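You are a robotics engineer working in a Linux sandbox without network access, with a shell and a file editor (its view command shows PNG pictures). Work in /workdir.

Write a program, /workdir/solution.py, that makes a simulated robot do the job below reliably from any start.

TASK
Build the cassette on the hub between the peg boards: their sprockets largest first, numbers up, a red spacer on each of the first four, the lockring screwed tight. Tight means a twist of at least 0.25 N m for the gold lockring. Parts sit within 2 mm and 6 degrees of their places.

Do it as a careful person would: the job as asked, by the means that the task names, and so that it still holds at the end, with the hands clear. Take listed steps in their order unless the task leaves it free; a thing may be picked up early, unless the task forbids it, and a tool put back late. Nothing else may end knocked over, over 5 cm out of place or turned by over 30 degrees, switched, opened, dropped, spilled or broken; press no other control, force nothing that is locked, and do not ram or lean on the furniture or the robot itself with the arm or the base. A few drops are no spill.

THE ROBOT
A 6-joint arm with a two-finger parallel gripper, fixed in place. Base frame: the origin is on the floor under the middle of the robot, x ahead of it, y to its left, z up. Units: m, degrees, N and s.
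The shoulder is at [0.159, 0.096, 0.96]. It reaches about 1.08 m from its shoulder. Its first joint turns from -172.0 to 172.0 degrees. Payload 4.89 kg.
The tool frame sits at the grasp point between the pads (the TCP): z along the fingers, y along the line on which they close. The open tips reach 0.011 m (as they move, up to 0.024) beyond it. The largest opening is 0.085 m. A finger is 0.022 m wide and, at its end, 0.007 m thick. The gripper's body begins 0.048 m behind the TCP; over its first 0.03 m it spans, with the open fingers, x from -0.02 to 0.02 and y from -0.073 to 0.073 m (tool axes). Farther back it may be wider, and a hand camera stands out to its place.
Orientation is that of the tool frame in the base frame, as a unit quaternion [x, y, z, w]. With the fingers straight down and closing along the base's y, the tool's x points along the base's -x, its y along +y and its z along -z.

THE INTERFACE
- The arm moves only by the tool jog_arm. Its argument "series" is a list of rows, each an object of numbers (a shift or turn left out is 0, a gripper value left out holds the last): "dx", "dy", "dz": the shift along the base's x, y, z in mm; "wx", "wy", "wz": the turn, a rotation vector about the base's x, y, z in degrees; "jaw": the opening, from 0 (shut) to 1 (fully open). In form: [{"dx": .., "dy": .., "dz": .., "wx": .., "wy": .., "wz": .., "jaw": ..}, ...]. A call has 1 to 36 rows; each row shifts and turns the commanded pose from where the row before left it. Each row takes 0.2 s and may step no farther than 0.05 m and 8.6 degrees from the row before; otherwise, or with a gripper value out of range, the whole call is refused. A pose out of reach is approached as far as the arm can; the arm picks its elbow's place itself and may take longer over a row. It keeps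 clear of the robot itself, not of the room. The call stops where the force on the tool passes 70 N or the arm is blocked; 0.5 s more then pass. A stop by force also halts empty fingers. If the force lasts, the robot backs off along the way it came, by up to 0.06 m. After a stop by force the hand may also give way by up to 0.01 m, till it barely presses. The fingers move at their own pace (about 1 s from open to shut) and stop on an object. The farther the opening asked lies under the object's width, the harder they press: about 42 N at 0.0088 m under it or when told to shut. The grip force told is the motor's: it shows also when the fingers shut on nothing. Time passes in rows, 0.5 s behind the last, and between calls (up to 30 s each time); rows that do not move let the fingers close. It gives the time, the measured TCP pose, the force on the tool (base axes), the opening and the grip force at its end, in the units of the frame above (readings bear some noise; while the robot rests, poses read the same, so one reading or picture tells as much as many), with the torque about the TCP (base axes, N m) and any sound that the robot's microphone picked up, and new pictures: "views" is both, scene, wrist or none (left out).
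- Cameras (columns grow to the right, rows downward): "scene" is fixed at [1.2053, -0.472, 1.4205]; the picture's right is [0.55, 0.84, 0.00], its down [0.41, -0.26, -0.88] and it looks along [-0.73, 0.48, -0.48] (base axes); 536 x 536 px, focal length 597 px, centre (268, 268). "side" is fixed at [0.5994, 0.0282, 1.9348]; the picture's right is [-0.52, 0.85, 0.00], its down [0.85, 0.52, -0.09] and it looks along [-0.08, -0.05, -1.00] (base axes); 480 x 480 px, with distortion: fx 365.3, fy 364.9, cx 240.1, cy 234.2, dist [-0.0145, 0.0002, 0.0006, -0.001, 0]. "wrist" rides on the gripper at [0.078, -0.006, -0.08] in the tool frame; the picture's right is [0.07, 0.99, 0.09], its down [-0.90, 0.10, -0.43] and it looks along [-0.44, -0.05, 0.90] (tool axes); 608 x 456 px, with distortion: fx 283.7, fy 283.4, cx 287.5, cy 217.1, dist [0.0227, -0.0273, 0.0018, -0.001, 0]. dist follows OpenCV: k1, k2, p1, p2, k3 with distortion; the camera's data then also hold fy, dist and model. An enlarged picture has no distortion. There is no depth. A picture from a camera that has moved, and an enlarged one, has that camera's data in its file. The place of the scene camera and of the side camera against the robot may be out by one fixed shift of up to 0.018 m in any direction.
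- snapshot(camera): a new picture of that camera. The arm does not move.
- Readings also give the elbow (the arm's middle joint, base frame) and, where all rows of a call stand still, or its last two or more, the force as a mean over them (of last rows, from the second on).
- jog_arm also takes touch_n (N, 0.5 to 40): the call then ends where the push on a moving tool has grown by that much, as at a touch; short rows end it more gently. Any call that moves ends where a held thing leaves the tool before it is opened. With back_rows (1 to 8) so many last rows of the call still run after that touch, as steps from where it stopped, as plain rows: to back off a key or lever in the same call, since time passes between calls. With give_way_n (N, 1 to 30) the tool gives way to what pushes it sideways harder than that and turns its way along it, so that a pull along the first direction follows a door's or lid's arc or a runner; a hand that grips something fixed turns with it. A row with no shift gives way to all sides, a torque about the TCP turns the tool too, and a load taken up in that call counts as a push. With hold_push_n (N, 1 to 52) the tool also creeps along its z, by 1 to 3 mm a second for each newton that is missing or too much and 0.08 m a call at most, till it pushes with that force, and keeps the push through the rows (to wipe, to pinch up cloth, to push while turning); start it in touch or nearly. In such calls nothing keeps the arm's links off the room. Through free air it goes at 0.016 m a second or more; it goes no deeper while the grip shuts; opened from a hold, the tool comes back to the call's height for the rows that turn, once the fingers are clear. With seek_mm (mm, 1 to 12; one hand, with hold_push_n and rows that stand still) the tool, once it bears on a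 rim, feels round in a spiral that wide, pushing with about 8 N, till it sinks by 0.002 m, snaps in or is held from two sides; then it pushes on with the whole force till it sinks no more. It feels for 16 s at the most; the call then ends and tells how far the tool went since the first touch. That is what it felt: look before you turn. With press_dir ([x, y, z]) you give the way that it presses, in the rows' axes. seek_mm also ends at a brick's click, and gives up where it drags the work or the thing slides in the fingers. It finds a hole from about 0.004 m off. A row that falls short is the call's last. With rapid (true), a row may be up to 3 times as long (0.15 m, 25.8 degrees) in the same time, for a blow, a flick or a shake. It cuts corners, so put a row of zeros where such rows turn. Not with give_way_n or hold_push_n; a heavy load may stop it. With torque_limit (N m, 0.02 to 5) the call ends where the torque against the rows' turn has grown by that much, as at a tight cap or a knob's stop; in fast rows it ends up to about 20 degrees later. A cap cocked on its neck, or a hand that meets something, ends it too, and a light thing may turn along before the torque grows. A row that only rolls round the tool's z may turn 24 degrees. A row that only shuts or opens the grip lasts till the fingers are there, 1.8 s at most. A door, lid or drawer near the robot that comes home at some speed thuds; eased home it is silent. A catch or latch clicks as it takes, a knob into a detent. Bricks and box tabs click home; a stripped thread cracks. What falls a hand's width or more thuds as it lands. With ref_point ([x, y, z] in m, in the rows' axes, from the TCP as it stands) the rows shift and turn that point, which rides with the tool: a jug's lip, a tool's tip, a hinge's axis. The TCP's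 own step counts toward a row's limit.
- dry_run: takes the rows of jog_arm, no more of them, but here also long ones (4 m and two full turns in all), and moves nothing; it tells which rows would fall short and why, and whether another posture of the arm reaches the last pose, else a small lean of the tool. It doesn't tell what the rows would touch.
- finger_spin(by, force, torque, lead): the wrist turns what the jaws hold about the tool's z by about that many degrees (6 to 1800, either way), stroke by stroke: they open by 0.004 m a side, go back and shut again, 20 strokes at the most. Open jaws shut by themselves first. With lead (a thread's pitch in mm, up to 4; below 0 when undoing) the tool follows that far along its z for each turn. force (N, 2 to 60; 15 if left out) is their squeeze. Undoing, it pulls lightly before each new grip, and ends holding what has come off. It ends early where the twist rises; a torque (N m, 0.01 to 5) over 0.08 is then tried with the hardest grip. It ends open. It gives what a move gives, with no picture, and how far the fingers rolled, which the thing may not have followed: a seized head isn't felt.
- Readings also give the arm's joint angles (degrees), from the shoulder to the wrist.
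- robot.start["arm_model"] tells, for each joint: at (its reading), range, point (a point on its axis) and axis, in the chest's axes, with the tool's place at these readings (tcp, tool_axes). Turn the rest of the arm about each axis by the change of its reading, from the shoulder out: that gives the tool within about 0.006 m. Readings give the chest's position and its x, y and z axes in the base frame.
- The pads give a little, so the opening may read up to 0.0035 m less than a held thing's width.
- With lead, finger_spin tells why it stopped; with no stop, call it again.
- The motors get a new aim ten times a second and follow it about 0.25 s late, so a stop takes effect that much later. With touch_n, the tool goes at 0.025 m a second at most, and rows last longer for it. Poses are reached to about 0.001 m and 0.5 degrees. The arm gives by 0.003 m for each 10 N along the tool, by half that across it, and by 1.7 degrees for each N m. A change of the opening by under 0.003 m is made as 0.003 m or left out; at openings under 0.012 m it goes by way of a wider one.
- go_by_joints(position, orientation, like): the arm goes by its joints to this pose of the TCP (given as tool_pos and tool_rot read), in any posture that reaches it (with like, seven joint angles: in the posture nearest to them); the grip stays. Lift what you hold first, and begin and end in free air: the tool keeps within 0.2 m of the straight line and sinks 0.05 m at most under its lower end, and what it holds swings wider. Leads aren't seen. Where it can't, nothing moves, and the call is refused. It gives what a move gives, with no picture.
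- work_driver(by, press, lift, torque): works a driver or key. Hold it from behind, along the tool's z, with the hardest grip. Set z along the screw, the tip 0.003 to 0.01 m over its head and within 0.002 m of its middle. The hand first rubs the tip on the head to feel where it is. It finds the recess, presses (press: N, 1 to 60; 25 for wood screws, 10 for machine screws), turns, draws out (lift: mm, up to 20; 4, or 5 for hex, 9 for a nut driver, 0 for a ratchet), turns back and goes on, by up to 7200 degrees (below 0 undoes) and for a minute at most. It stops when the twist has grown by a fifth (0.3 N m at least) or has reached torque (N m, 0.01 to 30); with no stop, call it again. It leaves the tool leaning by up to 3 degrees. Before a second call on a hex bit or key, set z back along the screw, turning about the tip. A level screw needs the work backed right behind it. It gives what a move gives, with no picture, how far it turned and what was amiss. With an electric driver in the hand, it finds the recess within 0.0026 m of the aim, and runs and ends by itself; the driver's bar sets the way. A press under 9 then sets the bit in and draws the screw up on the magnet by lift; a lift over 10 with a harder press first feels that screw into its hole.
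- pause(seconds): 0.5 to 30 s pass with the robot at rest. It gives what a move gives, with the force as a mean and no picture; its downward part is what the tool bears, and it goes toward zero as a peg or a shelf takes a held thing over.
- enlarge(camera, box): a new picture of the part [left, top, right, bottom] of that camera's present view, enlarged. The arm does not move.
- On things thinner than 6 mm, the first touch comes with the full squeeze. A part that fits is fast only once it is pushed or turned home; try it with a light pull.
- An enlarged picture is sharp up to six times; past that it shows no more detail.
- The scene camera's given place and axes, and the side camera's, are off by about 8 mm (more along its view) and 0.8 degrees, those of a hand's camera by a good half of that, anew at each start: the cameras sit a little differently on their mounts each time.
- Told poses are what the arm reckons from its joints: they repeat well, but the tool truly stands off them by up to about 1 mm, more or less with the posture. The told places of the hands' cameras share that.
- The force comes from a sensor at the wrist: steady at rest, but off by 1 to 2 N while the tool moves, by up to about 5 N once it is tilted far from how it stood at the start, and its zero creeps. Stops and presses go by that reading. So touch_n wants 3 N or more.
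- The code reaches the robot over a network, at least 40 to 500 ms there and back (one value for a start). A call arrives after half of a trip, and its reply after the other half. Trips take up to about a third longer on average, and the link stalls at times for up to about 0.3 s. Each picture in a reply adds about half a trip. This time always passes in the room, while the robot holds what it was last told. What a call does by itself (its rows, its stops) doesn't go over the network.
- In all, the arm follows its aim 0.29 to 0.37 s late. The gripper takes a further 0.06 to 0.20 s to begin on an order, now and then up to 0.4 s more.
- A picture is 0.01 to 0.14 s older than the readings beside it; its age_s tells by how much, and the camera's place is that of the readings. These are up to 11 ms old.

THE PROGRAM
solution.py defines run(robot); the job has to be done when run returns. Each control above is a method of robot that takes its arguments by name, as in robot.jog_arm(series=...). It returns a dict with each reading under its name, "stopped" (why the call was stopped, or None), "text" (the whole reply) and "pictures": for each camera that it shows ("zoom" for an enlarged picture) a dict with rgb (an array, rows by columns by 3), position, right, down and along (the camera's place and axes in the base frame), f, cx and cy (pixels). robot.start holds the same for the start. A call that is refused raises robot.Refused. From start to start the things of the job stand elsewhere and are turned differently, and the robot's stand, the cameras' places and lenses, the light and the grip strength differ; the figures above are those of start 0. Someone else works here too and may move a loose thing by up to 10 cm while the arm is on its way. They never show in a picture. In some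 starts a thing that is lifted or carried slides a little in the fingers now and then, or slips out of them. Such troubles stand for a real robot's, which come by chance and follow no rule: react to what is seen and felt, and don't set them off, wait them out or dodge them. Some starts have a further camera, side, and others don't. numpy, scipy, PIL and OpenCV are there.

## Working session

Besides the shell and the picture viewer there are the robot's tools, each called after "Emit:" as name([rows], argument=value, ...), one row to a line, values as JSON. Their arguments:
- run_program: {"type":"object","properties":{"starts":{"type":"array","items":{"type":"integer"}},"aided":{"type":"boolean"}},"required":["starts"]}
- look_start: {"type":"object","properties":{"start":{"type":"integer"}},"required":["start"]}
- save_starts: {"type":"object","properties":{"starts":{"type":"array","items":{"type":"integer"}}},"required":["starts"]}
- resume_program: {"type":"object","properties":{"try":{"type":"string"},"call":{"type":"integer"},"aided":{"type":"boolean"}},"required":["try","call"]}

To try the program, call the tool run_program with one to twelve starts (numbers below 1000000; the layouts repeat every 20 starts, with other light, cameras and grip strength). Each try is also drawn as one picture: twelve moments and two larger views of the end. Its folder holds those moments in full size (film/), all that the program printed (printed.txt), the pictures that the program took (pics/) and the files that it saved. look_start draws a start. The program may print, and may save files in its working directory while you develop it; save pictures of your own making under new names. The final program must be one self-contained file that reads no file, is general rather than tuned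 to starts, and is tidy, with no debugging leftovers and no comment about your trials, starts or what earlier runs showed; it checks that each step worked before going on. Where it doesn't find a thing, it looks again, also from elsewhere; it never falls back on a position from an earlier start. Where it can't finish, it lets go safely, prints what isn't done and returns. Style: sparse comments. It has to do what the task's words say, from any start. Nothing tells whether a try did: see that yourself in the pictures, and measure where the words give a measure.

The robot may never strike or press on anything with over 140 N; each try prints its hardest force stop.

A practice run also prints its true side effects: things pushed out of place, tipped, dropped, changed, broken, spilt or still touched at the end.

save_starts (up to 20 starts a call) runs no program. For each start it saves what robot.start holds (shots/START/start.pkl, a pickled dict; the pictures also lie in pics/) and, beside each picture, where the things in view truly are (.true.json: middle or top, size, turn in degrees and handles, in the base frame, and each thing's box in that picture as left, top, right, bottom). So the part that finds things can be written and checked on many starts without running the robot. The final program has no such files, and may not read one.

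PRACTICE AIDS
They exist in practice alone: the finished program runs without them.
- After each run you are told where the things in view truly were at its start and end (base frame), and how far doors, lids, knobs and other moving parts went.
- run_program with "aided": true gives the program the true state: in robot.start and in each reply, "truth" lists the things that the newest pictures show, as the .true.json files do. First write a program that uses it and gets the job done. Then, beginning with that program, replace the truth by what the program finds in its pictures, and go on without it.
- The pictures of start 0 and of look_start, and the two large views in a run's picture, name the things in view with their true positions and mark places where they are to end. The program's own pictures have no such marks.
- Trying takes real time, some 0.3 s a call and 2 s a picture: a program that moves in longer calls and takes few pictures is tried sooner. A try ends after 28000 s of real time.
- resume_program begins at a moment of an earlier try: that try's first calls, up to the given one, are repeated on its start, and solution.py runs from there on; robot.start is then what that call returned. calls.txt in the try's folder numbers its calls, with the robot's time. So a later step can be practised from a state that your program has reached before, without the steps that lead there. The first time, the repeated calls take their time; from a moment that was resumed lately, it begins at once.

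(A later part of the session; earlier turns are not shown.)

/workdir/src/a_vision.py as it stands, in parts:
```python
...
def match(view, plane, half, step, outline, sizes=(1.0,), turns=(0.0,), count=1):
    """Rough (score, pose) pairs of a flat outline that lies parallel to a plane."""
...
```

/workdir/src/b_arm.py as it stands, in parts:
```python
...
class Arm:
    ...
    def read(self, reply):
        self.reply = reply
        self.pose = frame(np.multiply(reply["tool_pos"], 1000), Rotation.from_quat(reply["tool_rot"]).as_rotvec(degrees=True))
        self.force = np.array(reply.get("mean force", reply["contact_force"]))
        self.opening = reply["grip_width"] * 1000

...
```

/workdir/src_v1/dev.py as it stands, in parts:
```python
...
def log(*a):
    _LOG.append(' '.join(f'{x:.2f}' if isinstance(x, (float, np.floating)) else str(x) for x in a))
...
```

Emit:
run_program(starts=[20,21,22,23,24,25,26,27,29,31,32,36])

```text
start 20: the program ran to its end; ended at 4176 s after 1458 calls; force stops 0; side effects: none; picture: runs/012_start20/film.png
truly, at the start (base frame, m): twenty-one tooth sprocket middle [0.629, 0.256, 0.932], turned -96.0 degrees; red cassette spacer middle [0.532, 0.153, 0.906], turned 89.0 degrees; nineteen tooth sprocket middle [0.742, -0.341, 0.932], turned -68.0 degrees; red cassette spacer middle [0.547, 0.078, 0.906], turned 75.0 degrees; seventeen tooth sprocket middle [0.647, 0.129, 0.905], turned 91.0 degrees; red cassette spacer middle [0.631, -0.356, 0.906], turned -80.0 degrees; fifteen tooth sprocket middle [0.714, -0.21, 0.905], turned -76.0 degrees; red cassette spacer middle [0.619, -0.271, 0.906], turned -81.0 degrees; thirteen tooth sprocket middle [0.521, 0.237, 0.905], turned -87.0 degrees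; eleven tooth sprocket middle [0.607, -0.197, 0.907], turned 112.0 degrees; gold lockring middle [0.56, -0.078, 0.891], turned -121.0 degrees; peg board middle [0.585, 0.17, 0.909], turned -81.0 degrees
truly, at the end (base frame, m): twenty-one tooth sprocket middle [0.674, -0.019, 0.961], turned -1.0 degrees; red cassette spacer middle [0.633, 0.059, 0.891], turned 4.0 degrees; nineteen tooth sprocket middle [0.675, -0.019, 0.967], turned -122.0 degrees; red cassette spacer middle [0.554, 0.083, 0.903], turned 76.0 degrees; seventeen tooth sprocket middle [0.751, -0.388, 0.889], turned -126.0 degrees; red cassette spacer middle [0.675, -0.019, 0.964], turned -45.0 degrees; fifteen tooth sprocket middle [0.757, -0.375, 0.893], turned -85.0 degrees; red cassette spacer middle [0.675, -0.019, 0.969], turned -81.0 degrees; thirteen tooth sprocket middle [0.557, 0.434, 0.884], turned -124.0 degrees; eleven tooth sprocket middle [0.675, -0.019, 0.974], turned 79.0 degrees; gold lockring middle [0.675, -0.019, 0.994], turned -121.0 degrees; peg board middle [0.585, 0.171, 0.909], turned -81.0 degrees; greasy cog middle [0.833, 0.066, 0.889], turned -151.0 degrees; peg board middle [0.675, -0.272, 0.909], turned -80.0 degrees; greasy chain middle [0.873, -0.083, 0.891], turned -11.0 degrees; greasy cog middle [0.818, 0.165, 0.889], turned -171.0 degrees
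truly, parts that move: rim gauge arm turns from 0 (shut) to 60 (open) degrees: 60 at the start, 60 to 60 on the way, 60 at the end; rim gauge feeler slides from 0 (shut) to 6 (open) mm: -0 at the start, -0 to -0 on the way, -0 at the end; spares top drawer slides from 0 (shut) to 420 (open) mm: 0 at the start, 0 to 0 on the way, 0 at the end; hub bearing slides from 0 (shut) to 7 (open) mm: 0 at the start, 0 to 0 on the way, 0 at the end; bare wheel turns from 0 (shut) to 360 (open) degrees: -0 at the start, -0 to -0 on the way, -0 at the end; spares fourth drawer slides from 0 (shut) to 420 (open) mm: 0 at the start, 0 to 0 on the way, 0 at the end
gave up: the 17T sprocket was not found
gave up: the spacer could not be put in its place
gave up: the 15T sprocket was not found
gave up: the spacer could not be put in its place
gave up: the 13T sprocket could not be put in its place
gave up: the lockring could not be put in its place
The cassette is built and its lockring is tight.

start 21: the program ran to its end; ended at 3920 s after 1186 calls; force stops 1, the hardest at 70 N; side effects: none; picture: runs/012_start21/film.png
truly, at the start (base frame, m): twenty-one tooth sprocket middle [0.686, -0.038, 0.928], turned 77.0 degrees; red cassette spacer middle [0.504, -0.632, 0.902], turned 76.0 degrees; nineteen tooth sprocket middle [0.612, -0.64, 0.928], turned 80.0 degrees; red cassette spacer middle [0.557, -0.195, 0.902], turned -86.0 degrees; seventeen tooth sprocket middle [0.63, -0.509, 0.901], turned 103.0 degrees; red cassette spacer middle [0.522, -0.472, 0.902], turned -110.0 degrees; fifteen tooth sprocket middle [0.669, -0.17, 0.901], turned 93.0 degrees; red cassette spacer middle [0.517, -0.544, 0.902], turned -99.0 degrees; thirteen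 tooth sprocket middle [0.574, -0.032, 0.901], turned -94.0 degrees; eleven tooth sprocket middle [0.566, -0.114, 0.903], turned -94.0 degrees; gold lockring middle [0.516, -0.335, 0.887], turned 176.0 degrees; peg board middle [0.622, -0.115, 0.905], turned -96.0 degrees; rim gauge arm middle [0.877, -0.03, 1.017], turned to 60.0 degrees (shut 0.0, open 60.0); greasy cog middle [0.815, -0.173, 0.884], turned 174.0 degrees
truly, at the end (base frame, m): 
truly, parts that move: rim gauge arm turns from 0 (shut) to 60 (open) degrees: 60 at the start, 60 to 60 on the way, 60 at the end; spares top drawer slides from 0 (shut) to 420 (open) mm: 0 at the start, 0 to 0 on the way, 0 at the end; spares fourth drawer slides from 0 (shut) to 420 (open) mm: 0 at the start, 0 to 0 on the way, 0 at the end; bare wheel turns from 0 (shut) to 360 (open) degrees: -0 at the start, -0 to -0 on the way, -0 at the end; hub bearing slides from 0 (shut) to 7 (open) mm: 0 at the start, 0 to 0 on the way, 0 at the end
gave up: the 21T sprocket could not be put in its place
gave up: the 15T sprocket was not found
gave up: the spacer could not be put in its place
gave up: the 13T sprocket could not be put in its place
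gave up: the lockring could not be put in its place
The cassette is built and its lockring is tight.

start 22: the program ran to its end; ended at 3788 s after 1342 calls; force stops 0; side effects: none; picture: runs/012_start22/film.png
truly, at the start (base frame, m): twenty-one tooth sprocket middle [0.723, -0.432, 0.918], turned 78.0 degrees; red cassette spacer middle [0.563, 0.055, 0.893], turned -80.0 degrees; nineteen tooth sprocket middle [0.688, 0.092, 0.918], turned -97.0 degrees; red cassette spacer middle [0.541, -0.018, 0.893], turned 99.0 degrees; seventeen tooth sprocket middle [0.692, -0.308, 0.892], turned -92.0 degrees; red cassette spacer middle [0.586, -0.305, 0.893], turned -91.0 degrees; fifteen tooth sprocket middle [0.644, -0.025, 0.892], turned 116.0 degrees; red cassette spacer middle [0.619, -0.453, 0.893], turned -96.0 degrees; thirteen tooth sprocket middle [0.59, 0.13, 0.892], turned -101.0 degrees; eleven tooth sprocket middle [0.606, -0.38, 0.894], turned 115.0 degrees; gold lockring middle [0.573, -0.144, 0.879], turned 152.0 degrees; peg board middle [0.615, 0.043, 0.896], turned -109.0 degrees; rim gauge arm middle [0.836, 0.155, 1.009], turned to 60.0 degrees (shut 0.0, open 60.0); greasy cog middle [0.814, 0.0, 0.876], turned -170.0 degrees; greasy cog middle [0.831, -0.098, 0.876], turned -150.0 degrees; peg board middle [0.655, -0.372, 0.896], turned -77.0 degrees
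truly, at the end (base frame, m): 
truly, parts that move: rim gauge arm turns from 0 (shut) to 60 (open) degrees: 60 at the start, 60 to 60 on the way, 60 at the end
gave up: the spacer could not be put in its place
gave up: the 19T sprocket could not be put in its place
gave up: the spacer could not be put in its place
gave up: the 17T sprocket could not be put in its place
gave up: the 15T sprocket could not be put in its place
gave up: the spacer could not be put in its place
gave up: the 13T sprocket could not be put in its place
gave up: the 11T sprocket could not be put in its place
gave up: the lockring could not be put in its place
The cassette is built and its lockring is tight.

start 23: the program ran to its end; ended at 1833 s after 740 calls; force stops 0; side effects: none; picture: runs/012_start23/film.png
truly, at the start (base frame, m): twenty-one tooth sprocket middle [0.555, 0.046, 0.925], turned 102.0 degrees; red cassette spacer middle [0.447, -0.034, 0.899], turned -98.0 degrees; nineteen tooth sprocket middle [0.569, -0.517, 0.925], turned -105.0 degrees; red cassette spacer middle [0.445, -0.103, 0.899], turned 101.0 degrees; seventeen tooth sprocket middle [0.549, -0.083, 0.899], turned -82.0 degrees; red cassette spacer middle [0.474, -0.545, 0.899], turned -67.0 degrees; fifteen tooth sprocket middle [0.54, -0.398, 0.899], turned -83.0 degrees; red cassette spacer middle [0.455, -0.468, 0.899], turned -103.0 degrees; thirteen tooth sprocket middle [0.45, 0.045, 0.899], turned -81.0 degrees; eleven tooth sprocket middle [0.436, -0.389, 0.9], turned 109.0 degrees; gold lockring middle [0.405, -0.241, 0.886], turned -112.0 degrees; peg board middle [0.498, -0.027, 0.903], turned -91.0 degrees; rim gauge arm middle [0.747, 0.027, 1.016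], turned to 60.0 degrees (shut 0.0, open 60.0)
truly, at the end (base frame, m): twenty-one tooth sprocket middle [0.522, -0.276, 0.952], turned -131.0 degrees; red cassette spacer middle [0.522, -0.276, 0.96], turned -97.0 degrees; nineteen tooth sprocket middle [0.604, -0.493, 0.886], turned -98.0 degrees; red cassette spacer middle [0.522, -0.276, 0.965], turned 48.0 degrees; seventeen tooth sprocket middle [0.522, -0.276, 0.957], turned -171.0 degrees; red cassette spacer middle [0.496, -0.529, 0.886], turned -75.0 degrees; fifteen tooth sprocket middle [0.522, -0.276, 0.962], turned -51.0 degrees; red cassette spacer middle [0.522, -0.276, 0.955], turned -136.0 degrees; thirteen tooth sprocket middle [0.522, -0.276, 0.967], turned -131.0 degrees; eleven tooth sprocket middle [0.522, -0.276, 0.971], turned 149.0 degrees; gold lockring middle [0.522, -0.276, 0.987], turned 108.0 degrees; peg board middle [0.525, -0.479, 0.903], turned -78.0 degrees; greasy chain middle [0.69, -0.35, 0.885], turned 179.0 degrees; greasy cog middle [0.693, -0.22, 0.883], turned -161.0 degrees; peg board middle [0.5, -0.028, 0.903], turned -91.0 degrees; greasy cog middle [0.696, -0.12, 0.884], turned 179.0 degrees
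truly, parts that move: rim gauge arm turns from 0 (shut) to 60 (open) degrees: 60 at the start, 60 to 60 on the way, 60 at the end; spares top drawer slides from 0 (shut) to 420 (open) mm: 0 at the start, 0 to 0 on the way, 0 at the end; wax pot switch turns from -24 (shut) to 24 (open) degrees: -24 at the start, -24 to -24 on the way, -24 at the end; spares fourth drawer slides from 0 (shut) to 420 (open) mm: 44.1 at the start, 44.1 to 44.1 on the way, 44.1 at the end
gave up: the 19T sprocket could not be put in its place
gave up: the spacer could not be put in its place
The cassette is built and its lockring is tight.

start 24: the program ran to its end; ended at 3422 s after 1137 calls; force stops 0; side effects: cassette ring1 on the floor; picture: runs/012_start24/film.png
truly, at the start (base frame, m): twenty-one tooth sprocket middle [0.552, -0.542, 0.936], turned 96.0 degrees; red cassette spacer middle [0.517, 0.039, 0.909], turned -100.0 degrees; nineteen tooth sprocket middle [0.619, 0.124, 0.936], turned 69.0 degrees; red cassette spacer middle [0.519, -0.041, 0.909], turned -93.0 degrees; seventeen tooth sprocket middle [0.584, -0.419, 0.909], turned 100.0 degrees; red cassette spacer middle [0.494, -0.366, 0.909], turned 72.0 degrees; fifteen tooth sprocket middle [0.628, -0.004, 0.909], turned -108.0 degrees; red cassette spacer middle [0.446, -0.517, 0.909], turned -105.0 degrees; thirteen tooth sprocket middle [0.518, 0.125, 0.909], turned -80.0 degrees; eleven tooth sprocket middle [0.472, -0.436, 0.91], turned 72.0 degrees; gold lockring middle [0.498, -0.257, 0.895], turned 177.0 degrees; rim gauge arm middle [0.818, 0.071, 1.025], turned to 60.0 degrees (shut 0.0, open 60.0); peg board middle [0.57, 0.047, 0.913], turned -89.0 degrees; greasy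 cog middle [0.759, -0.073, 0.892], turned -4.0 degrees; greasy cog middle [0.751, -0.173, 0.892], turned -164.0 degrees; bare wheel middle [0.957, 0.152, 1.226], turned to -0.0 degrees (shut 0.0, open 360.0)
truly, at the end (base frame, m): twenty-one tooth sprocket middle [0.6, -0.432, 0.895], turned 117.0 degrees; red cassette spacer middle [0.577, -0.219, 0.97], turned -25.0 degrees; nineteen tooth sprocket middle [0.551, -0.538, 0.893], turned -107.0 degrees; red cassette spacer middle [-0.43, -2.376, 0.008], turned -113.0 degrees; seventeen tooth sprocket middle [0.552, -0.542, 0.894], turned 75.0 degrees; red cassette spacer middle [0.577, -0.219, 0.965], turned 15.0 degrees; fifteen tooth sprocket middle [0.577, -0.219, 0.968], turned 145.0 degrees; red cassette spacer middle [0.672, -0.249, 0.888], turned 6.0 degrees; thirteen tooth sprocket middle [0.577, -0.219, 0.973], turned -175.0 degrees; eleven tooth sprocket middle [0.577, -0.219, 0.977], turned -15.0 degrees; gold lockring middle [0.577, -0.219, 0.997], turned 170.0 degrees; peg board middle [0.562, -0.409, 0.913], turned -81.0 degrees; greasy cog middle [0.751, -0.173, 0.892], turned -164.0 degrees; peg board middle [0.569, 0.047, 0.913], turned -89.0 degrees; greasy chain middle [0.765, -0.348, 0.894], turned 168.0 degrees; greasy cog middle [0.759, -0.073, 0.892], turned -4.0 degrees
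truly, parts that move: rim gauge arm turns from 0 (shut) to 60 (open) degrees: 60 at the start, 60 to 60 on the way, 60 at the end; bare wheel turns from 0 (shut) to 360 (open) degrees: -0 at the start, -0 to -0 on the way, -0 at the end; ultrasonic bath start key slides from 0 (shut) to 3 (open) mm: -0 at the start, -0 to -0 on the way, -0 at the end
gave up: the 21T sprocket could not be put in its place
gave up: the 19T sprocket could not be put in its place
gave up: the spacer could not be put in its place
gave up: the 17T sprocket was not found
gave up: the spacer could not be put in its place
gave up: the lockring could not be put in its place
The cassette is built and its lockring is tight.

start 25: the program ran to its end; ended at 2556 s after 937 calls; force stops 0; side effects: none; picture: runs/012_start25/film.png
truly, at the start (base frame, m): twenty-one tooth sprocket middle [0.797, -0.444, 0.937], turned -89.0 degrees; red cassette spacer middle [0.627, 0.003, 0.912], turned 90.0 degrees; nineteen tooth sprocket middle [0.718, 0.161, 0.937], turned -112.0 degrees; red cassette spacer middle [0.693, -0.424, 0.912], turned -81.0 degrees; seventeen tooth sprocket middle [0.73, 0.036, 0.911], turned -98.0 degrees; red cassette spacer middle [0.714, -0.269, 0.912], turned -113.0 degrees; fifteen tooth sprocket middle [0.818, -0.315, 0.911], turned 108.0 degrees; red cassette spacer middle [0.708, -0.345, 0.912], turned -87.0 degrees; thirteen tooth sprocket middle [0.618, 0.154, 0.911], turned -89.0 degrees; eleven tooth sprocket middle [0.625, 0.079, 0.913], turned -93.0 degrees; gold lockring middle [0.659, -0.111, 0.898], turned 110.0 degrees
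truly, at the end (base frame, m): twenty-one tooth sprocket middle [0.735, -0.118, 0.966], turned -121.0 degrees; red cassette spacer middle [0.628, 0.001, 0.912], turned 90.0 degrees; nineteen tooth sprocket middle [0.735, -0.118, 0.971], turned -42.0 degrees; red cassette spacer middle [0.735, -0.118, 0.978], turned -92.0 degrees; seventeen tooth sprocket middle [0.735, -0.118, 0.976], turned -121.0 degrees; red cassette spacer middle [0.735, -0.118, 0.968], turned -44.0 degrees; fifteen tooth sprocket middle [0.803, -0.222, 0.89], turned 114.0 degrees; red cassette spacer middle [0.735, -0.118, 0.973], turned -61.0 degrees; thirteen tooth sprocket middle [0.735, -0.118, 0.981], turned -121.0 degrees; eleven tooth sprocket middle [0.735, -0.118, 0.984], turned -81.0 degrees; gold lockring middle [0.735, -0.118, 0.997], turned -144.0 degrees; peg board middle [0.674, 0.084, 0.915], turned -85.0 degrees; greasy cog middle [0.893, -0.032, 0.895], turned -151.0 degrees; greasy chain middle [0.914, -0.16, 0.897], turned -171.0 degrees; peg board middle [0.736, -0.355, 0.915], turned -113.0 degrees; greasy cog middle [0.877, 0.067, 0.895], turned -171.0 degrees
truly, parts that move: rim gauge arm turns from 0 (shut) to 60 (open) degrees: 60 at the start, 60 to 60 on the way, 60 at the end; hub bearing slides from 0 (shut) to 8 (open) mm: 0 at the start, 0 to 0 on the way, 0 at the end; spares top drawer slides from 0 (shut) to 420 (open) mm: 0 at the start, 0 to 0 on the way, 0 at the end
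gave up: the 15T sprocket could not be put in its place
gave up: the spacer could not be put in its place
gave up: the lockring could not be put in its place
The cassette is built and its lockring is tight.

start 26: the program ran to its end; ended at 2531 s after 875 calls; force stops 0; side effects: none; picture: runs/012_start26/film.png
truly, at the start (base frame, m): twenty-one tooth sprocket middle [0.71, 0.15, 0.936], turned -90.0 degrees; red cassette spacer middle [0.594, 0.082, 0.91], turned 114.0 degrees; nineteen tooth sprocket middle [0.74, -0.375, 0.936], turned 58.0 degrees; red cassette spacer middle [0.58, 0.001, 0.91], turned 81.0 degrees; seventeen tooth sprocket middle [0.696, 0.019, 0.909], turned 100.0 degrees; red cassette spacer middle [0.633, -0.217, 0.91], turned 66.0 degrees; fifteen tooth sprocket middle [0.735, -0.247, 0.909], turned -70.0 degrees; red cassette spacer middle [0.628, -0.297, 0.91], turned -53.0 degrees; thirteen tooth sprocket middle [0.6, 0.16, 0.909], turned 79.0 degrees; eleven tooth sprocket middle [0.632, -0.382, 0.911], turned -104.0 degrees; gold lockring middle [0.589, -0.128, 0.895], turned -142.0 degrees; peg board middle [0.647, 0.076, 0.914], turned -96.0 degrees
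truly, at the end (base frame, m): twenty-one tooth sprocket middle [0.689, -0.11, 0.966], turned -169.0 degrees; red cassette spacer middle [0.689, -0.11, 0.979], turned 125.0 degrees; nineteen tooth sprocket middle [0.689, -0.11, 0.971], turned -9.0 degrees; red cassette spacer middle [0.596, -0.057, 0.888], turned 119.0 degrees; seventeen tooth sprocket middle [0.689, -0.11, 0.976], turned -169.0 degrees; red cassette spacer middle [0.689, -0.11, 0.968], turned 73.0 degrees; fifteen tooth sprocket middle [0.689, -0.11, 0.981], turned -90.0 degrees; red cassette spacer middle [0.689, -0.11, 0.974], turned -121.0 degrees; thirteen tooth sprocket middle [0.64, 0.341, 0.888], turned 19.0 degrees; eleven tooth sprocket middle [0.689, -0.11, 0.985], turned -9.0 degrees; gold lockring middle [0.689, -0.11, 0.998], turned -135.0 degrees; peg board middle [0.647, 0.077, 0.914], turned -96.0 degrees; peg board middle [0.686, -0.301, 0.914], turned -90.0 degrees; greasy chain middle [0.861, -0.176, 0.894], turned -179.0 degrees; greasy cog middle [0.858, -0.046, 0.892], turned -159.0 degrees; greasy cog middle [0.855, 0.054, 0.893], turned -179.0 degrees
truly, parts that move: rim gauge arm turns from 0 (shut) to 60 (open) degrees: 60 at the start, 60 to 60 on the way, 60 at the end; spares top drawer slides from 0 (shut) to 420 (open) mm: 0 at the start, 0 to 0 on the way, 0 at the end; hub bearing slides from 0 (shut) to 8 (open) mm: 0 at the start, 0 to 0 on the way, 0 at the end; spares fourth drawer slides from 0 (shut) to 420 (open) mm: 50.6 at the start, 50.6 to 50.6 on the way, 50.6 at the end
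gave up: the spacer could not be put in its place
gave up: the 13T sprocket could not be put in its place
gave up: the lockring could not be put in its place
The cassette is built and its lockring is tight.

start 27: the program ran to its end; ended at 1511 s after 588 calls; force stops 0; side effects: cassette ring1 on the floor; picture: runs/012_start27/film.png
truly, at the start (base frame, m): twenty-one tooth sprocket middle [0.667, -0.322, 0.92], turned 118.0 degrees; red cassette spacer middle [0.453, 0.127, 0.893], turned -87.0 degrees; nineteen tooth sprocket middle [0.52, 0.253, 0.92], turned 93.0 degrees; red cassette spacer middle [0.49, 0.053, 0.893], turned -65.0 degrees; seventeen tooth sprocket middle [0.625, -0.2, 0.893], turned -49.0 degrees; red cassette spacer middle [0.515, -0.203, 0.893], turned 96.0 degrees; fifteen tooth sprocket middle [0.571, 0.13, 0.893], turned -59.0 degrees; red cassette spacer middle [0.536, -0.278, 0.893], turned 101.0 degrees; thirteen tooth sprocket middle [0.42, 0.207, 0.893], turned 128.0 degrees; eleven tooth sprocket middle [0.562, -0.356, 0.894], turned -68.0 degrees; gold lockring middle [0.46, -0.075, 0.879], turned 119.0 degrees; rim gauge arm middle [0.694, 0.305, 1.009], turned to 60.0 degrees (shut 0.0, open 60.0); rim gauge feeler middle [0.744, 0.352, 1.01], slid to -0.0 (shut 0.0, open 0.006); peg board middle [0.504, 0.156, 0.897], turned -64.0 degrees; bare wheel middle [0.801, 0.425, 1.21], turned to -0.0 degrees (shut 0.0, open 360.0); greasy cog middle [0.682, 0.149, 0.876], turned -166.0 degrees
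truly, at the end (base frame, m): twenty-one tooth sprocket middle [0.555, -0.046, 0.949], turned 44.0 degrees; red cassette spacer middle [0.555, -0.046, 0.963], turned -17.0 degrees; nineteen tooth sprocket middle [0.554, -0.047, 0.955], turned 124.0 degrees; red cassette spacer middle [0.201, 0.007, 0.033], turned -172.0 degrees; seventeen tooth sprocket middle [0.555, -0.046, 0.96], turned -37.0 degrees; red cassette spacer middle [0.555, -0.046, 0.952], turned 101.0 degrees; fifteen tooth sprocket middle [0.555, -0.047, 0.965], turned 44.0 degrees; red cassette spacer middle [0.555, -0.046, 0.957], turned 7.0 degrees; thirteen tooth sprocket middle [0.649, -0.533, 0.871], turned -33.0 degrees; eleven tooth sprocket middle [0.554, -0.046, 0.969], turned -76.0 degrees; gold lockring middle [0.555, -0.047, 0.986], turned -131.0 degrees; peg board middle [0.506, 0.157, 0.897], turned -64.0 degrees; greasy cog middle [0.706, 0.052, 0.876], turned -146.0 degrees; greasy chain middle [0.736, -0.075, 0.878], turned -166.0 degrees; peg board middle [0.593, -0.267, 0.897], turned -72.0 degrees; greasy cog middle [0.682, 0.149, 0.876], turned -166.0 degrees
truly, parts that move: rim gauge arm turns from 0 (shut) to 60 (open) degrees: 60 at the start, 60 to 60 on the way, 60 at the end; rim gauge feeler slides from 0 (shut) to 6 (open) mm: -0 at the start, -0 to -0 on the way, -0 at the end; bare wheel turns from 0 (shut) to 360 (open) degrees: -0 at the start, -0 to -0 on the way, -0 at the end; spares top drawer slides from 0 (shut) to 420 (open) mm: 0 at the start, 0 to 0 on the way, 0 at the end; wax pot switch turns from -24 (shut) to 24 (open) degrees: -24 at the start, -24 to -24 on the way, -24 at the end
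gave up: the spacer was not found
gave up: the 13T sprocket could not be put in its place
The cassette is built and its lockring is tight.

start 29: the program ran to its end; ended at 1916 s after 716 calls; force stops 1, the hardest at 70 N; side effects: none; picture: runs/012_start29/film.png
truly, at the start (base frame, m): twenty-one tooth sprocket middle [0.658, -0.13, 0.939], turned -102.0 degrees; red cassette spacer middle [0.534, -0.19, 0.912], turned -102.0 degrees; nineteen tooth sprocket middle [0.552, -0.676, 0.939], turned -110.0 degrees; red cassette spacer middle [0.517, -0.268, 0.912], turned -102.0 degrees; seventeen tooth sprocket middle [0.63, -0.261, 0.912], turned -102.0 degrees; red cassette spacer middle [0.505, -0.486, 0.912], turned -110.0 degrees; fifteen tooth sprocket middle [0.597, -0.55, 0.912], turned -110.0 degrees; red cassette spacer middle [0.478, -0.56, 0.912], turned -110.0 degrees; thirteen tooth sprocket middle [0.551, -0.108, 0.912], turned -102.0 degrees; eleven tooth sprocket middle [0.45, -0.64, 0.913], turned -110.0 degrees; gold lockring middle [0.503, -0.369, 0.898], turned -76.0 degrees; rim gauge arm middle [0.85, -0.114, 1.027], turned to 60.0 degrees (shut 0.0, open 60.0); peg board middle [0.588, -0.196, 0.916], turned -102.0 degrees; bare wheel middle [0.993, -0.041, 1.229], turned to -0.0 degrees (shut 0.0, open 360.0)
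truly, at the end (base frame, m): twenty-one tooth sprocket middle [0.648, -0.201, 0.898], turned -103.0 degrees; red cassette spacer middle [0.593, -0.39, 0.98], turned 165.0 degrees; nineteen tooth sprocket middle [0.593, -0.391, 0.973], turned -97.0 degrees; red cassette spacer middle [0.593, -0.39, 0.986], turned -118.0 degrees; seventeen tooth sprocket middle [0.593, -0.391, 0.978], turned -97.0 degrees; red cassette spacer middle [0.593, -0.39, 0.97], turned 160.0 degrees; fifteen tooth sprocket middle [0.593, -0.391, 0.983], turned 142.0 degrees; red cassette spacer middle [0.593, -0.391, 0.975], turned -78.0 degrees; thirteen tooth sprocket middle [0.593, -0.39, 0.988], turned -97.0 degrees; eleven tooth sprocket middle [0.593, -0.39, 0.992], turned -178.0 degrees; gold lockring middle [0.593, -0.391, 1.002], turned -74.0 degrees; peg board middle [0.589, -0.197, 0.916], turned -102.0 degrees; peg board middle [0.536, -0.604, 0.916], turned -113.0 degrees; greasy chain middle [0.752, -0.483, 0.896], turned 172.0 degrees; greasy cog middle [0.77, -0.354, 0.895], turned 12.0 degrees; greasy cog middle [0.783, -0.255, 0.895], turned 172.0 degrees
truly, parts that move: rim gauge arm turns from 0 (shut) to 60 (open) degrees: 60 at the start, 60 to 60 on the way, 60 at the end; bare wheel turns from 0 (shut) to 360 (open) degrees: -0 at the start, -0 to -0 on the way, -0 at the end; spares top drawer slides from 0 (shut) to 420 (open) mm: 56.7 at the start, 56.7 to 56.7 on the way, 56.7 at the end; spares fourth drawer slides from 0 (shut) to 420 (open) mm: 53.3 at the start, 53.3 to 53.3 on the way, 53.3 at the end
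gave up: the 21T sprocket could not be put in its place
gave up: the lockring could not be put in its place
The cassette is built and its lockring is tight.

start 31: the program ran to its end; ended at 2301 s after 769 calls; force stops 0; side effects: cassette lock on the floor; picture: runs/012_start31/film.png
truly, at the start (base frame, m): twenty-one tooth sprocket middle [0.513, -0.048, 0.921], turned 97.0 degrees; red cassette spacer middle [0.413, -0.125, 0.896], turned 95.0 degrees; nineteen tooth sprocket middle [0.515, -0.173, 0.895], turned -92.0 degrees; red cassette spacer middle [0.41, -0.203, 0.896], turned 101.0 degrees; seventeen tooth sprocket middle [0.507, -0.466, 0.895], turned -85.0 degrees; red cassette spacer middle [0.428, -0.604, 0.896], turned -93.0 degrees; fifteen tooth sprocket middle [0.528, -0.583, 0.921], turned -64.0 degrees; red cassette spacer middle [0.41, -0.522, 0.896], turned 116.0 degrees; thirteen tooth sprocket middle [0.407, -0.053, 0.895], turned 98.0 degrees; eleven tooth sprocket middle [0.4, -0.451, 0.897], turned 90.0 degrees; gold lockring middle [0.399, -0.348, 0.882], turned 179.0 degrees; peg board middle [0.462, -0.122, 0.899], turned -88.0 degrees; rim gauge arm middle [0.74, -0.02, 1.012], turned to 60.0 degrees (shut 0.0, open 60.0); greasy cog middle [0.668, -0.262, 0.88], turned -166.0 degrees; greasy cog middle [0.678, -0.163, 0.88], turned 174.0 degrees; greasy chain middle [0.636, -0.427, 0.881], turned 38.0 degrees
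truly, at the end (base frame, m): twenty-one tooth sprocket middle [0.493, -0.306, 0.949], turned 24.0 degrees; red cassette spacer middle [0.493, -0.306, 0.961], turned 157.0 degrees; nineteen tooth sprocket middle [0.494, -0.306, 0.954], turned -16.0 degrees; red cassette spacer middle [0.441, -0.241, 0.885], turned 110.0 degrees; seventeen tooth sprocket middle [0.493, -0.305, 0.959], turned -175.0 degrees; red cassette spacer middle [0.494, -0.305, 0.951], turned 162.0 degrees; fifteen tooth sprocket middle [0.524, -0.552, 0.882], turned -62.0 degrees; red cassette spacer middle [0.493, -0.306, 0.956], turned -169.0 degrees; thirteen tooth sprocket middle [0.493, -0.305, 0.964], turned 66.0 degrees; eleven tooth sprocket middle [0.493, -0.306, 0.967], turned 24.0 degrees; gold lockring middle [-3.933, -3.03, 0.002], turned -97.0 degrees; peg board middle [0.465, -0.13, 0.899], turned -87.0 degrees; peg board middle [0.464, -0.523, 0.899], turned -80.0 degrees; greasy chain middle [0.636, -0.427, 0.881], turned 38.0 degrees; greasy cog middle [0.668, -0.262, 0.88], turned -166.0 degrees; greasy cog middle [0.678, -0.163, 0.88], turned 174.0 degrees
truly, parts that move: rim gauge arm turns from 0 (shut) to 60 (open) degrees: 60 at the start, 60 to 60 on the way, 60 at the end; bare wheel turns from 0 (shut) to 360 (open) degrees: -0 at the start, -0 to -0 on the way, -0 at the end; wax pot switch turns from -24 (shut) to 24 (open) degrees: -24 at the start, -24 to -24 on the way, -24 at the end; hub bearing slides from 0 (shut) to 8 (open) mm: 0 at the start, 0 to 0 on the way, 0 at the end
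gave up: the 15T sprocket was not found
gave up: the spacer could not be put in its place
gave up: the lockring was not found
The cassette is built and its lockring is tight.

start 32: the program ran to its end; ended at 4072 s after 1461 calls; force stops 1, the hardest at 79 N; side effects: cassette ring1 on the floor; picture: runs/012_start32/film.png
truly, at the start (base frame, m): twenty-one tooth sprocket middle [0.578, 0.156, 0.925], turned 91.0 degrees; red cassette spacer middle [0.493, -0.02, 0.898], turned -86.0 degrees; nineteen tooth sprocket middle [0.599, 0.027, 0.898], turned 135.0 degrees; red cassette spacer middle [0.537, -0.483, 0.898], turned -73.0 degrees; seventeen tooth sprocket middle [0.636, -0.341, 0.898], turned 95.0 degrees; red cassette spacer middle [0.524, -0.325, 0.898], turned -79.0 degrees; fifteen tooth sprocket middle [0.641, -0.477, 0.925], turned 77.0 degrees; red cassette spacer middle [0.529, -0.402, 0.898], turned -69.0 degrees; thirteen tooth sprocket middle [0.469, 0.14, 0.898], turned -45.0 degrees; eleven tooth sprocket middle [0.486, 0.057, 0.899], turned -46.0 degrees; gold lockring middle [0.531, -0.09, 0.884], turned 158.0 degrees; rim gauge arm middle [0.764, 0.157, 1.014], turned to 60.0 degrees (shut 0.0, open 60.0); peg board middle [0.535, 0.07, 0.902], turned -81.0 degrees; greasy cog middle [0.735, 0.004, 0.881], turned -173.0 degrees; bare wheel middle [0.884, 0.264, 1.215], turned to -0.0 degrees (shut 0.0, open 360.0); greasy cog middle [0.747, -0.096, 0.882], turned 27.0 degrees
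truly, at the end (base frame, m): 
truly, parts that move: rim gauge arm turns from 0 (shut) to 60 (open) degrees: 60 at the start, 60 to 60 on the way, 60 at the end; bare wheel turns from 0 (shut) to 360 (open) degrees: -0 at the start, -0 to -0 on the way, -0 at the end; hub bearing slides from 0 (shut) to 7 (open) mm: 0 at the start, 0 to 0 on the way, 0 at the end; ultrasonic bath start key slides from 0 (shut) to 3 (open) mm: -0 at the start, -0 to -0 on the way, -0 at the end
gave up: the 21T sprocket could not be put in its place
gave up: the spacer could not be put in its place
gave up: the spacer could not be put in its place
gave up: the 17T sprocket could not be put in its place
gave up: the spacer could not be put in its place
gave up: the 15T sprocket could not be put in its place
gave up: the spacer could not be put in its place
gave up: the 13T sprocket could not be put in its place
gave up: the 11T sprocket could not be put in its place
gave up: the lockring could not be put in its place
The cassette is built and its lockring is tight.

start 36: the program ran to its end; ended at 2019 s after 668 calls; force stops 1, the hardest at 70 N; side effects: cassette lock is still touched; picture: runs/012_start36/film.png
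truly, at the start (base frame, m): twenty-one tooth sprocket middle [0.742, 0.076, 0.924], turned -78.0 degrees; red cassette spacer middle [0.65, -0.02, 0.899], turned -85.0 degrees; nineteen tooth sprocket middle [0.764, -0.051, 0.898], turned -70.0 degrees; red cassette spacer middle [0.662, -0.091, 0.899], turned 93.0 degrees; seventeen tooth sprocket middle [0.68, -0.437, 0.898], turned 108.0 degrees; red cassette spacer middle [0.581, -0.409, 0.899], turned -92.0 degrees; fifteen tooth sprocket middle [0.685, -0.557, 0.924], turned -81.0 degrees; red cassette spacer middle [0.578, -0.483, 0.899], turned -87.0 degrees; thirteen tooth sprocket middle [0.637, 0.06, 0.898], turned 110.0 degrees; eleven tooth sprocket middle [0.578, -0.557, 0.9], turned 111.0 degrees; gold lockring middle [0.579, -0.193, 0.885], turned 74.0 degrees
truly, at the end (base frame, m): twenty-one tooth sprocket middle [0.738, 0.222, 0.878], turned -175.0 degrees; red cassette spacer middle [0.689, -0.234, 0.957], turned -9.0 degrees; nineteen tooth sprocket middle [0.689, -0.234, 0.955], turned -9.0 degrees; red cassette spacer middle [0.689, -0.234, 0.962], turned -75.0 degrees; seventeen tooth sprocket middle [0.689, -0.234, 0.96], turned 112.0 degrees; red cassette spacer middle [0.689, -0.234, 0.952], turned -4.0 degrees; fifteen tooth sprocket middle [0.689, -0.234, 0.964], turned -169.0 degrees; red cassette spacer middle [0.689, -0.234, 0.967], turned -141.0 degrees; thirteen tooth sprocket middle [0.69, -0.234, 0.969], turned -169.0 degrees; eleven tooth sprocket middle [0.69, -0.234, 0.973], turned 71.0 degrees; gold lockring middle [0.147, -0.078, 0.057], turned -75.0 degrees; greasy chain middle [0.861, -0.3, 0.884], turned -179.0 degrees; greasy cog middle [0.858, -0.17, 0.882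], turned -159.0 degrees; peg board middle [0.713, 0.003, 0.902], turned -78.0 degrees; peg board middle [0.631, -0.485, 0.902], turned -90.0 degrees; greasy cog middle [0.856, -0.07, 0.883], turned -179.0 degrees
truly, parts that move: rim gauge arm turns from 0 (shut) to 60 (open) degrees: 60 at the start, 60 to 60 on the way, 60 at the end; bare wheel turns from 0 (shut) to 360 (open) degrees: -0 at the start, -0 to -0 on the way, -0 at the end; spares fourth drawer slides from 0 (shut) to 420 (open) mm: 0 at the start, 0 to 0 on the way, 0 at the end
gave up: the 21T sprocket could not be put in its place
gave up: the lockring was not found
The cassette is built and its lockring is tight.
```

```bash
cd /workdir && python3 lg.py 012 | grep -v '^   '
```

```text
012_start20 s 1.0018 done 11 t 4169.5 seat z -0.3..0.8 hand>= 0.23 gave up: the 17T sprocket was not found
gave up: the spacer could not 
012_start21 s 1.0140 done 11 t 3909.6 seat z -0.0..1.0 hand>= 0.54 gave up: the 21T sprocket could not be put in its place
gave up: the 1
012_start22 s 0.9619 done 11 t 3780.3 seat z -0.2..-0.0 hand>= 0.27 gave up: the spacer could not be put in its place
gave up: the 19T spr
012_start23 s 0.9554 done 11 t 1828.5 seat z -0.3..0.3 hand>= 0.57 gave up: the 19T sprocket could not be put in its place
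gave up: the s
012_start24 s 0.9926 done 11 t 3403.1 seat z -0.2..0.6 hand>= 0.14 gave up: the 21T sprocket could not be put in its place
gave up: the 1
012_start25 s 0.9704 done 11 t 2548.9 seat z -0.4..0.1 hand>= 0.66 gave up: the 15T sprocket could not be put in its place
gave up: the s
012_start26 s 1.0051 done 11 t 2524.4 seat z -0.2..0.5 hand>= 0.6 gave up: the spacer could not be put in its place
gave up: the 13T spr
012_start27 s 1.0102 done 11 t 1506.1 seat z -0.2..0.1 hand>= 0.56 gave up: the spacer was not found
gave up: the 13T sprocket could not 
012_start29 s 1.0227 done 11 t 1909.2 seat z -0.2..0.2 hand>= 0.63 gave up: the 21T sprocket could not be put in its place
gave up: the l
012_start31 s 0.9551 done 11 t 2292.2 seat z -0.3..0.3 hand>= 0.61 gave up: the 15T sprocket was not found
gave up: the spacer could not 
012_start32 s 1.0015 done 11 t 4063.2 seat z 1.2..1.2 hand>= 0.44 gave up: the 21T sprocket could not be put in its place
gave up: the s
012_start36 s 0.9499 done 11 t 2008.8 seat z -0.3..0.5 hand>= 0.65 gave up: the 21T sprocket could not be put in its place
gave up: the l
```

```bash
cd /workdir && cat > dr.py <<'EOF'
import sys,re,glob
import numpy as np
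def arr(s): return np.array(s.split(),float)
only=len(sys.argv)>2
K={'has moved':'mv','finger landed':'land','fingers missed':'miss','not seen in':'unseen','left the tool':'left','as much as was':'touch','out of reach':'reach','does not go':'nogo','dropped':'','force on the tool passed':'F70','blocked':'blocked'}
for d in sorted(glob.glob(f'runs/{sys.argv[1]}*')):
    L=open(d+'/log.txt').read().split('\n'); print('==',d[5:]); ev=None; oks=[]
    for l in L:
        A=re.findall(r'\[([-\d. e+]*)\]',l)
        m=re.match(r'\s+#view (\d+)',l)
        if m: view=m.group(1)
        if l.startswith('hub'): hub=arr(A[1]); hub[2]-=106*float(l.split()[-1])
        m=re.match(r'.* seen ([\d.]+) .*tilt ([\d.]+)',l)
        if m and float(m.group(1))>0.48: last=f'v{view} {(arr(A[0])-hub).round().astype(int).tolist()} t{float(m.group(2)):.0f} s{m.group(1)[1:]}'.replace(', ',','); lz=f'z{(arr(A[0])-hub)[2]:.0f}t{float(m.group(2)):.0f}'
        if l.startswith('DROP'): ev=[l.split()[1][:3]+f' {l.split()[-3]}/{l.split()[-1]}']; first=True
        if ev is None: continue
        if l.startswith(' grasp') and first: ev.append(last); first=False; z=lz
        if l.startswith('FLIP'): ev.append('FL' if 'spot' not in l else 'SP')
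        if l.startswith('TROUBLE'): ev.append(next((v for k,v in K.items() if k in l),l[8:40]))
        if l.startswith('CRASH'): ev.append('FAIL' if 'could not' in l else 'LOST')
        if l.startswith('DONE'):
            ev=[e for e in ev if e]
            if len(ev)<=2 and ev[-1] not in('LOST','FAIL'): oks.append(ev[0][:3]+(z if len(ev)==2 else 'hub'))
            else:
                o=[]
                for e in ev:
                    if o and o[-1][0]==e: o[-1][1]+=1
                    else: o.append([e,1])
                print('  ',' '.join(e+(f'*{n}' if n>1 else '') for e,n in o))
            ev=None
    print('   ok:',' '.join(oks))
EOF
python3 dr.py 012
```

```text
== 012_start20
   21T 12/15 v30 [-3,60,22] t18 s.67 unseen
   spa 19/20 v48 [-56,-251,24] t0 s.85 nogo left nogo*4
   spa 4/19 v149 [46,-103,3] t0 s.82 land*2
   17T 10/12 FL v165 [-34,144,23] t22 s.81 LOST
   spa 15/16 v207 [0,0,88] t1 s.85 left FAIL
   15T 4/14 v246 [31,-139,10] t0 s.81 miss*3 left FL miss FL land FL miss FL LOST
   spa 3/12 v313 [0,0,88] t1 s.83 miss left land FAIL
   13T 17/19 FL v353 [-59,92,13] t6 s.83 FL SP miss*7 FAIL
   loc 0/12 v393 [-114,-59,18] t0 s.78 FAIL
   ok: 19Tz26t0 11Tz6t0
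== 012_start21
   21T 14/16 FL v34 [42,153,24] t19 s.77 FL SP miss*4 reach miss reach FAIL
   spa 4/21 v60 [-162,-276,9] t16 s.94 miss*2
   17T 5/20 v96 [14,-138,9] t11 s.74 miss
   15T 10/13 FL v120 [38,93,10] t0 s.88 miss FL left FL miss FL left FL left FL left FL left FL LOST
   spa 8/12 v207 [0,0,93] t0 s.87 FAIL
   13T 17/18 FL v250 [-19,87,12] t4 s.86 FL miss FL*3 miss FL touch FL land FL miss FL miss FAIL
   loc 4/12 v315 [-141,-45,11] t0 s.61 FAIL
   ok: 19Tz24t21 spaz25t0 spaz11t0 11Tz28t0
== 012_start22
   spa 6/11 v42 [-65,-55,3] t0 s.89 land*9 FAIL
   19T 2/16 v65 [14,237,9] t0 s.80 miss*4 touch miss touch miss*2 FAIL
   spa 13/16 v86 [-65,-55,3] t0 s.89 land*9 FAIL
   17T 20/22 FL v111 [-98,-47,5] t4 s.95 FL SP mv miss*6 FAIL
   15T 8/17 v157 [-23,128,9] t0 s.80 miss*2 land*2 touch miss*2 land miss FAIL
   spa 3/5 v180 [0,0,80] t1 s.87 miss unseen land*3 FAIL
   13T 4/17 v216 [-32,231,10] t0 s.78 miss*2 touch miss mv miss*4 FAIL
   11T 7/14 v238 [-37,-106,13] t0 s.74 nogo FAIL
   loc 4/10 v309 [-100,43,17] t0 s.80 FAIL
   ok: 21Tz20t17 spaz23t0
== 012_start23
   21T 17/18 FL v33 [84,126,6] t6 s.90 FL SP miss*5
   19T 2/15 v74 [40,-197,10] t0 s.85 miss*5 touch land touch*2 FAIL
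   spa 3/17 v91 [0,0,79] t1 s.88 miss*6 FAIL
   spa 13/16 v130 [-27,90,3] t0 s.86 land
   spa 4/12 v152 [-56,116,3] t0 s.89 land*3
   ok: spaz10t0 17Tz8t11 15Tz21t24 13Tz16t15 11Tz26t0 locz10t0
== 012_start24
   21T 2/18 v33 [-19,-274,10] t0 s.86 miss*6 land miss land FAIL
   spa 0/18 v56 [-87,-161,21] t32 s.89 unseen mv reach
   19T 17/18 v76 [-35,140,8] t8 s.89 miss FL*3 left FL*5 FAIL
   spa 0/17 v195 [0,0,80] t1 s.82 touch*9 FAIL
   loc 0/10 v274 [-79,-38,18] t0 s.78 touch*6 FAIL
   ok: 15Tz7t10 spaz15t0 13Tz9t14 11Tz6t0
== 012_start25
   21T 3/18 v30 [52,-272,9] t0 s.86 miss*3 left
   15T 10/15 v103 [30,-88,2] t0 s.87 miss*2 mv miss land miss*2 mv miss FAIL
   spa 2/11 v123 [0,0,90] t0 s.87 FAIL
   13T 14/18 FL v166 [-36,126,10] t0 s.84 left FL touch FL touch FL touch FL reach FL reach
   loc 8/9 v222 [-122,62,17] t0 s.76 FAIL
   ok: spaz24t0 19Tz20t17 spaz11t0 17Tz23t0 spaz21t34 11Tz13t0
== 012_start26
   21T 4/14 reach v54 [13,156,22] t18 s.68
   spa 5/11 v136 [-92,53,3] t0 s.81 land*9 FAIL
   13T 14/17 FL v161 [-44,91,11] t0 s.76 land FL left FL*2 SP miss*5 FAIL
   loc 7/11 v210 [-69,-10,20] t12 s.77 FAIL
   ok: spaz24t0 19Tz22t18 spaz21t30 17Tz23t23 spaz11t0 15Tz24t0 11Tz14t0
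== 012_start27
   spa 7/14 LOST
   13T 16/17 FL v117 [-55,70,15] t30 s.79 FL SP miss*7 FAIL
   ok: 21Tz24t20 spaz25t0 19Tz21t18 spaz11t0 17Tz24t0 spaz10t22 15Tz21t21 11Tz27t0 locz11t0
== 012_start29
   21T 4/15 reach v38 [52,204,10] t0 s.76 miss land miss*2 land miss*3 FAIL
   19T 4/16 v69 [-30,-226,10] t0 s.84 miss*4 reach touch*2
   loc 0/11 v159 [-90,22,18] t0 s.77 FAIL
   ok: spaz26t32 spaz25t0 17Tz24t0 spaz13t7 15Tz21t21 spaz25t0 13Tz24t0 11Tz18t0
== 012_start31
   21T 11/15 v29 [3,63,14] t1 s.73 land miss*3
   17T 5/11 v78 [9,-110,10] t0 s.75 miss*4
   15T 2/15 LOST
   spa 6/10 v152 [0,0,89] t0 s.87 FAIL
   loc 8/10 LOST
   ok: spaz9t19 19Tz22t21 spaz10t0 spaz10t0 13Tz19t23 11Tz10t14
== 012_start32
   21T 15/18 FL v32 [-9,106,13] t15 s.84 land FL*2 SP miss mv miss*2 land FAIL
   spa 4/13 v67 [-61,-133,21] t33 s.90 F70 reach*7 unseen FAIL
   19T 1/14 v95 [13,203,23] t0 s.84 miss reach miss*5
   spa 4/21 v122 [-30,-89,3] t0 s.90 land FAIL
   17T 18/19 FL v158 [91,103,9] t12 s.94 FL SP miss*7 FAIL
   spa 10/13 v209 [0,0,85] t0 s.89 FAIL
   13T 4/21 v250 [-109,295,22] t27 s.82 FAIL
   11T 0/15 v291 [-101,234,28] t0 s.74 miss*6 FAIL
   loc 9/11 v323 [-52,80,11] t1 s.52 land FAIL
   ok: 
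== 012_start36
   21T 17/18 FL v33 [25,102,7] t7 s.89 FL SP miss*7 FAIL
   19T 7/13 v73 [44,114,8] t9 s.81 miss*4
   spa 9/14 v91 [-10,98,3] t0 s.87 land
   spa 9/17 v143 [-54,-119,3] t0 s.84 land*3
   loc 9/11 LOST
   ok: spaz8t13 17Tz22t0 spaz3t0 15Tz8t10 13Tz7t11 11Tz6t0
```

```bash
cd /workdir && sed -n '/FLIP spot/,/DONE/p' runs/012_start23/log.txt | head -90 | grep -v 'lugs\|ink\|#view\|sightings\|TROUBLE' | sed 's/the force on the tool changed.*/touch/' | cut -c1-140 | awk '!/seen/ || NR<12 || NR%2' | head -44; grep -c . runs/012_start23/log.txt; grep -A12 'FLIP spot' runs/012_start23/log.txt | grep view
```

```text
FLIP spot [0. 0. 0.] 104.75 -69.59
 grasp 159.31 depth 10.91 heading -149.88 tilt 59.82 ground 7.24
21T sprocket seen 0.81 [553.42  46.06 925.38] off [ 0.08  0.02 -0.32] tilt 0.16 yaw 75.27 True
 at [0.54 0.23 0.25] [ 2.1  1.9 -3.2] room 6.65
 shut 78.40 expect 78.45 [ 2.35  1.86 -2.96] 34.10
SEARCH 21T sprocket
21T sprocket seen 0.18 [ 527.52 -292.78  937.69] off [  5.89 -16.87 -15.78] tilt 25.58 yaw 6.14 True
21T sprocket seen 0.96 [ 494.87 -692.61  879.34] off [-0.65  0.6   1.76] tilt 0.23 yaw 68.85 True
21T sprocket seen 0.90 [ 495.07 -692.55  879.23] off [ 0.2   0.06 -0.11] tilt 0.28 yaw 68.84 True
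 grasp 36.77 depth 1.91 heading -6.16 tilt 0.28 ground -0.62
21T sprocket seen 0.75 [ 495.19 -692.82  879.09] off [ 0.12 -0.27 -0.14] tilt 0.13 yaw 68.83 True
 at [-0.17  0.13  0.75] [0.3 0.2 0. ] room 6.65
   NOTE 312.00 stopped in row 1: the held thing left the tool; the commanded pose is now the measured one
 shut 0.00 expect 78.45 [-0.07  2.64 15.39] 28.10
21T sprocket seen 0.92 [ 494.09 -708.39  879.23] off [ -1.1  -15.57   0.14] tilt 0.25 yaw 70.03 True
 grasp 36.62 depth 1.91 heading -4.97 tilt 0.25 ground -0.60
21T sprocket seen 0.75 [ 494.47 -708.24  879.19] off [ 0.37  0.15 -0.04] tilt 0.13 yaw 70.02 True
 at [-0.19  0.25  0.75] [-0.1  0.1 -0.2] room 6.65
   NOTE 336.40 stopped in row 1: the held thing left the tool; the commanded pose is now the measured one
 shut 0.00 expect 78.45 [ 0.17  2.64 14.43] 25.80
21T sprocket seen 0.92 [ 494.29 -720.55  879.25] off [ -0.17 -12.31   0.06] tilt 0.29 yaw 70.66 True
 grasp 36.54 depth 1.91 heading -4.34 tilt 0.29 ground -0.61
21T sprocket seen 0.75 [ 494.23 -720.57  879.14] off [-0.06 -0.02 -0.11] tilt 0.12 yaw 70.65 True
 at [ 0.23 -0.26 -0.2 ] [-0.4 -0.1 -0.2] room 6.65
 shut 0.00 expect 78.45 [-0.26  2.8  17.12] 24.90
 grasp 36.69 depth 1.91 heading -5.49 tilt 0.24 ground -0.50
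 at [-0.02 -0.43 -0.52] [ 0.2 -0.3 -0.3] room 6.65
   NOTE 390.40 stopped in row 1: the held thing left the tool; the commanded pose is now the measured one
 shut 0.00 expect 78.45 [ 0.02  2.72 14.29] 26.90
 grasp 36.68 depth 1.91 heading -5.47 tilt 0.18 ground -0.55
 at [ 0.35 -0.42  0.35] [-0.4 -0.2  0.2] room 6.65
   NOTE 416.60 stopped in row 1: the held thing left the tool; the commanded pose is now the measured one
 shut 0.00 expect 78.45 [-0.35  2.38 12.4 ] 26.50
 grasp 139.88 depth 1.91 heading -36.16 tilt 9.99 ground -0.50
776
   #view 40 t=223.6
   #view 41 t=263.2
   #view 42 t=282.9
```

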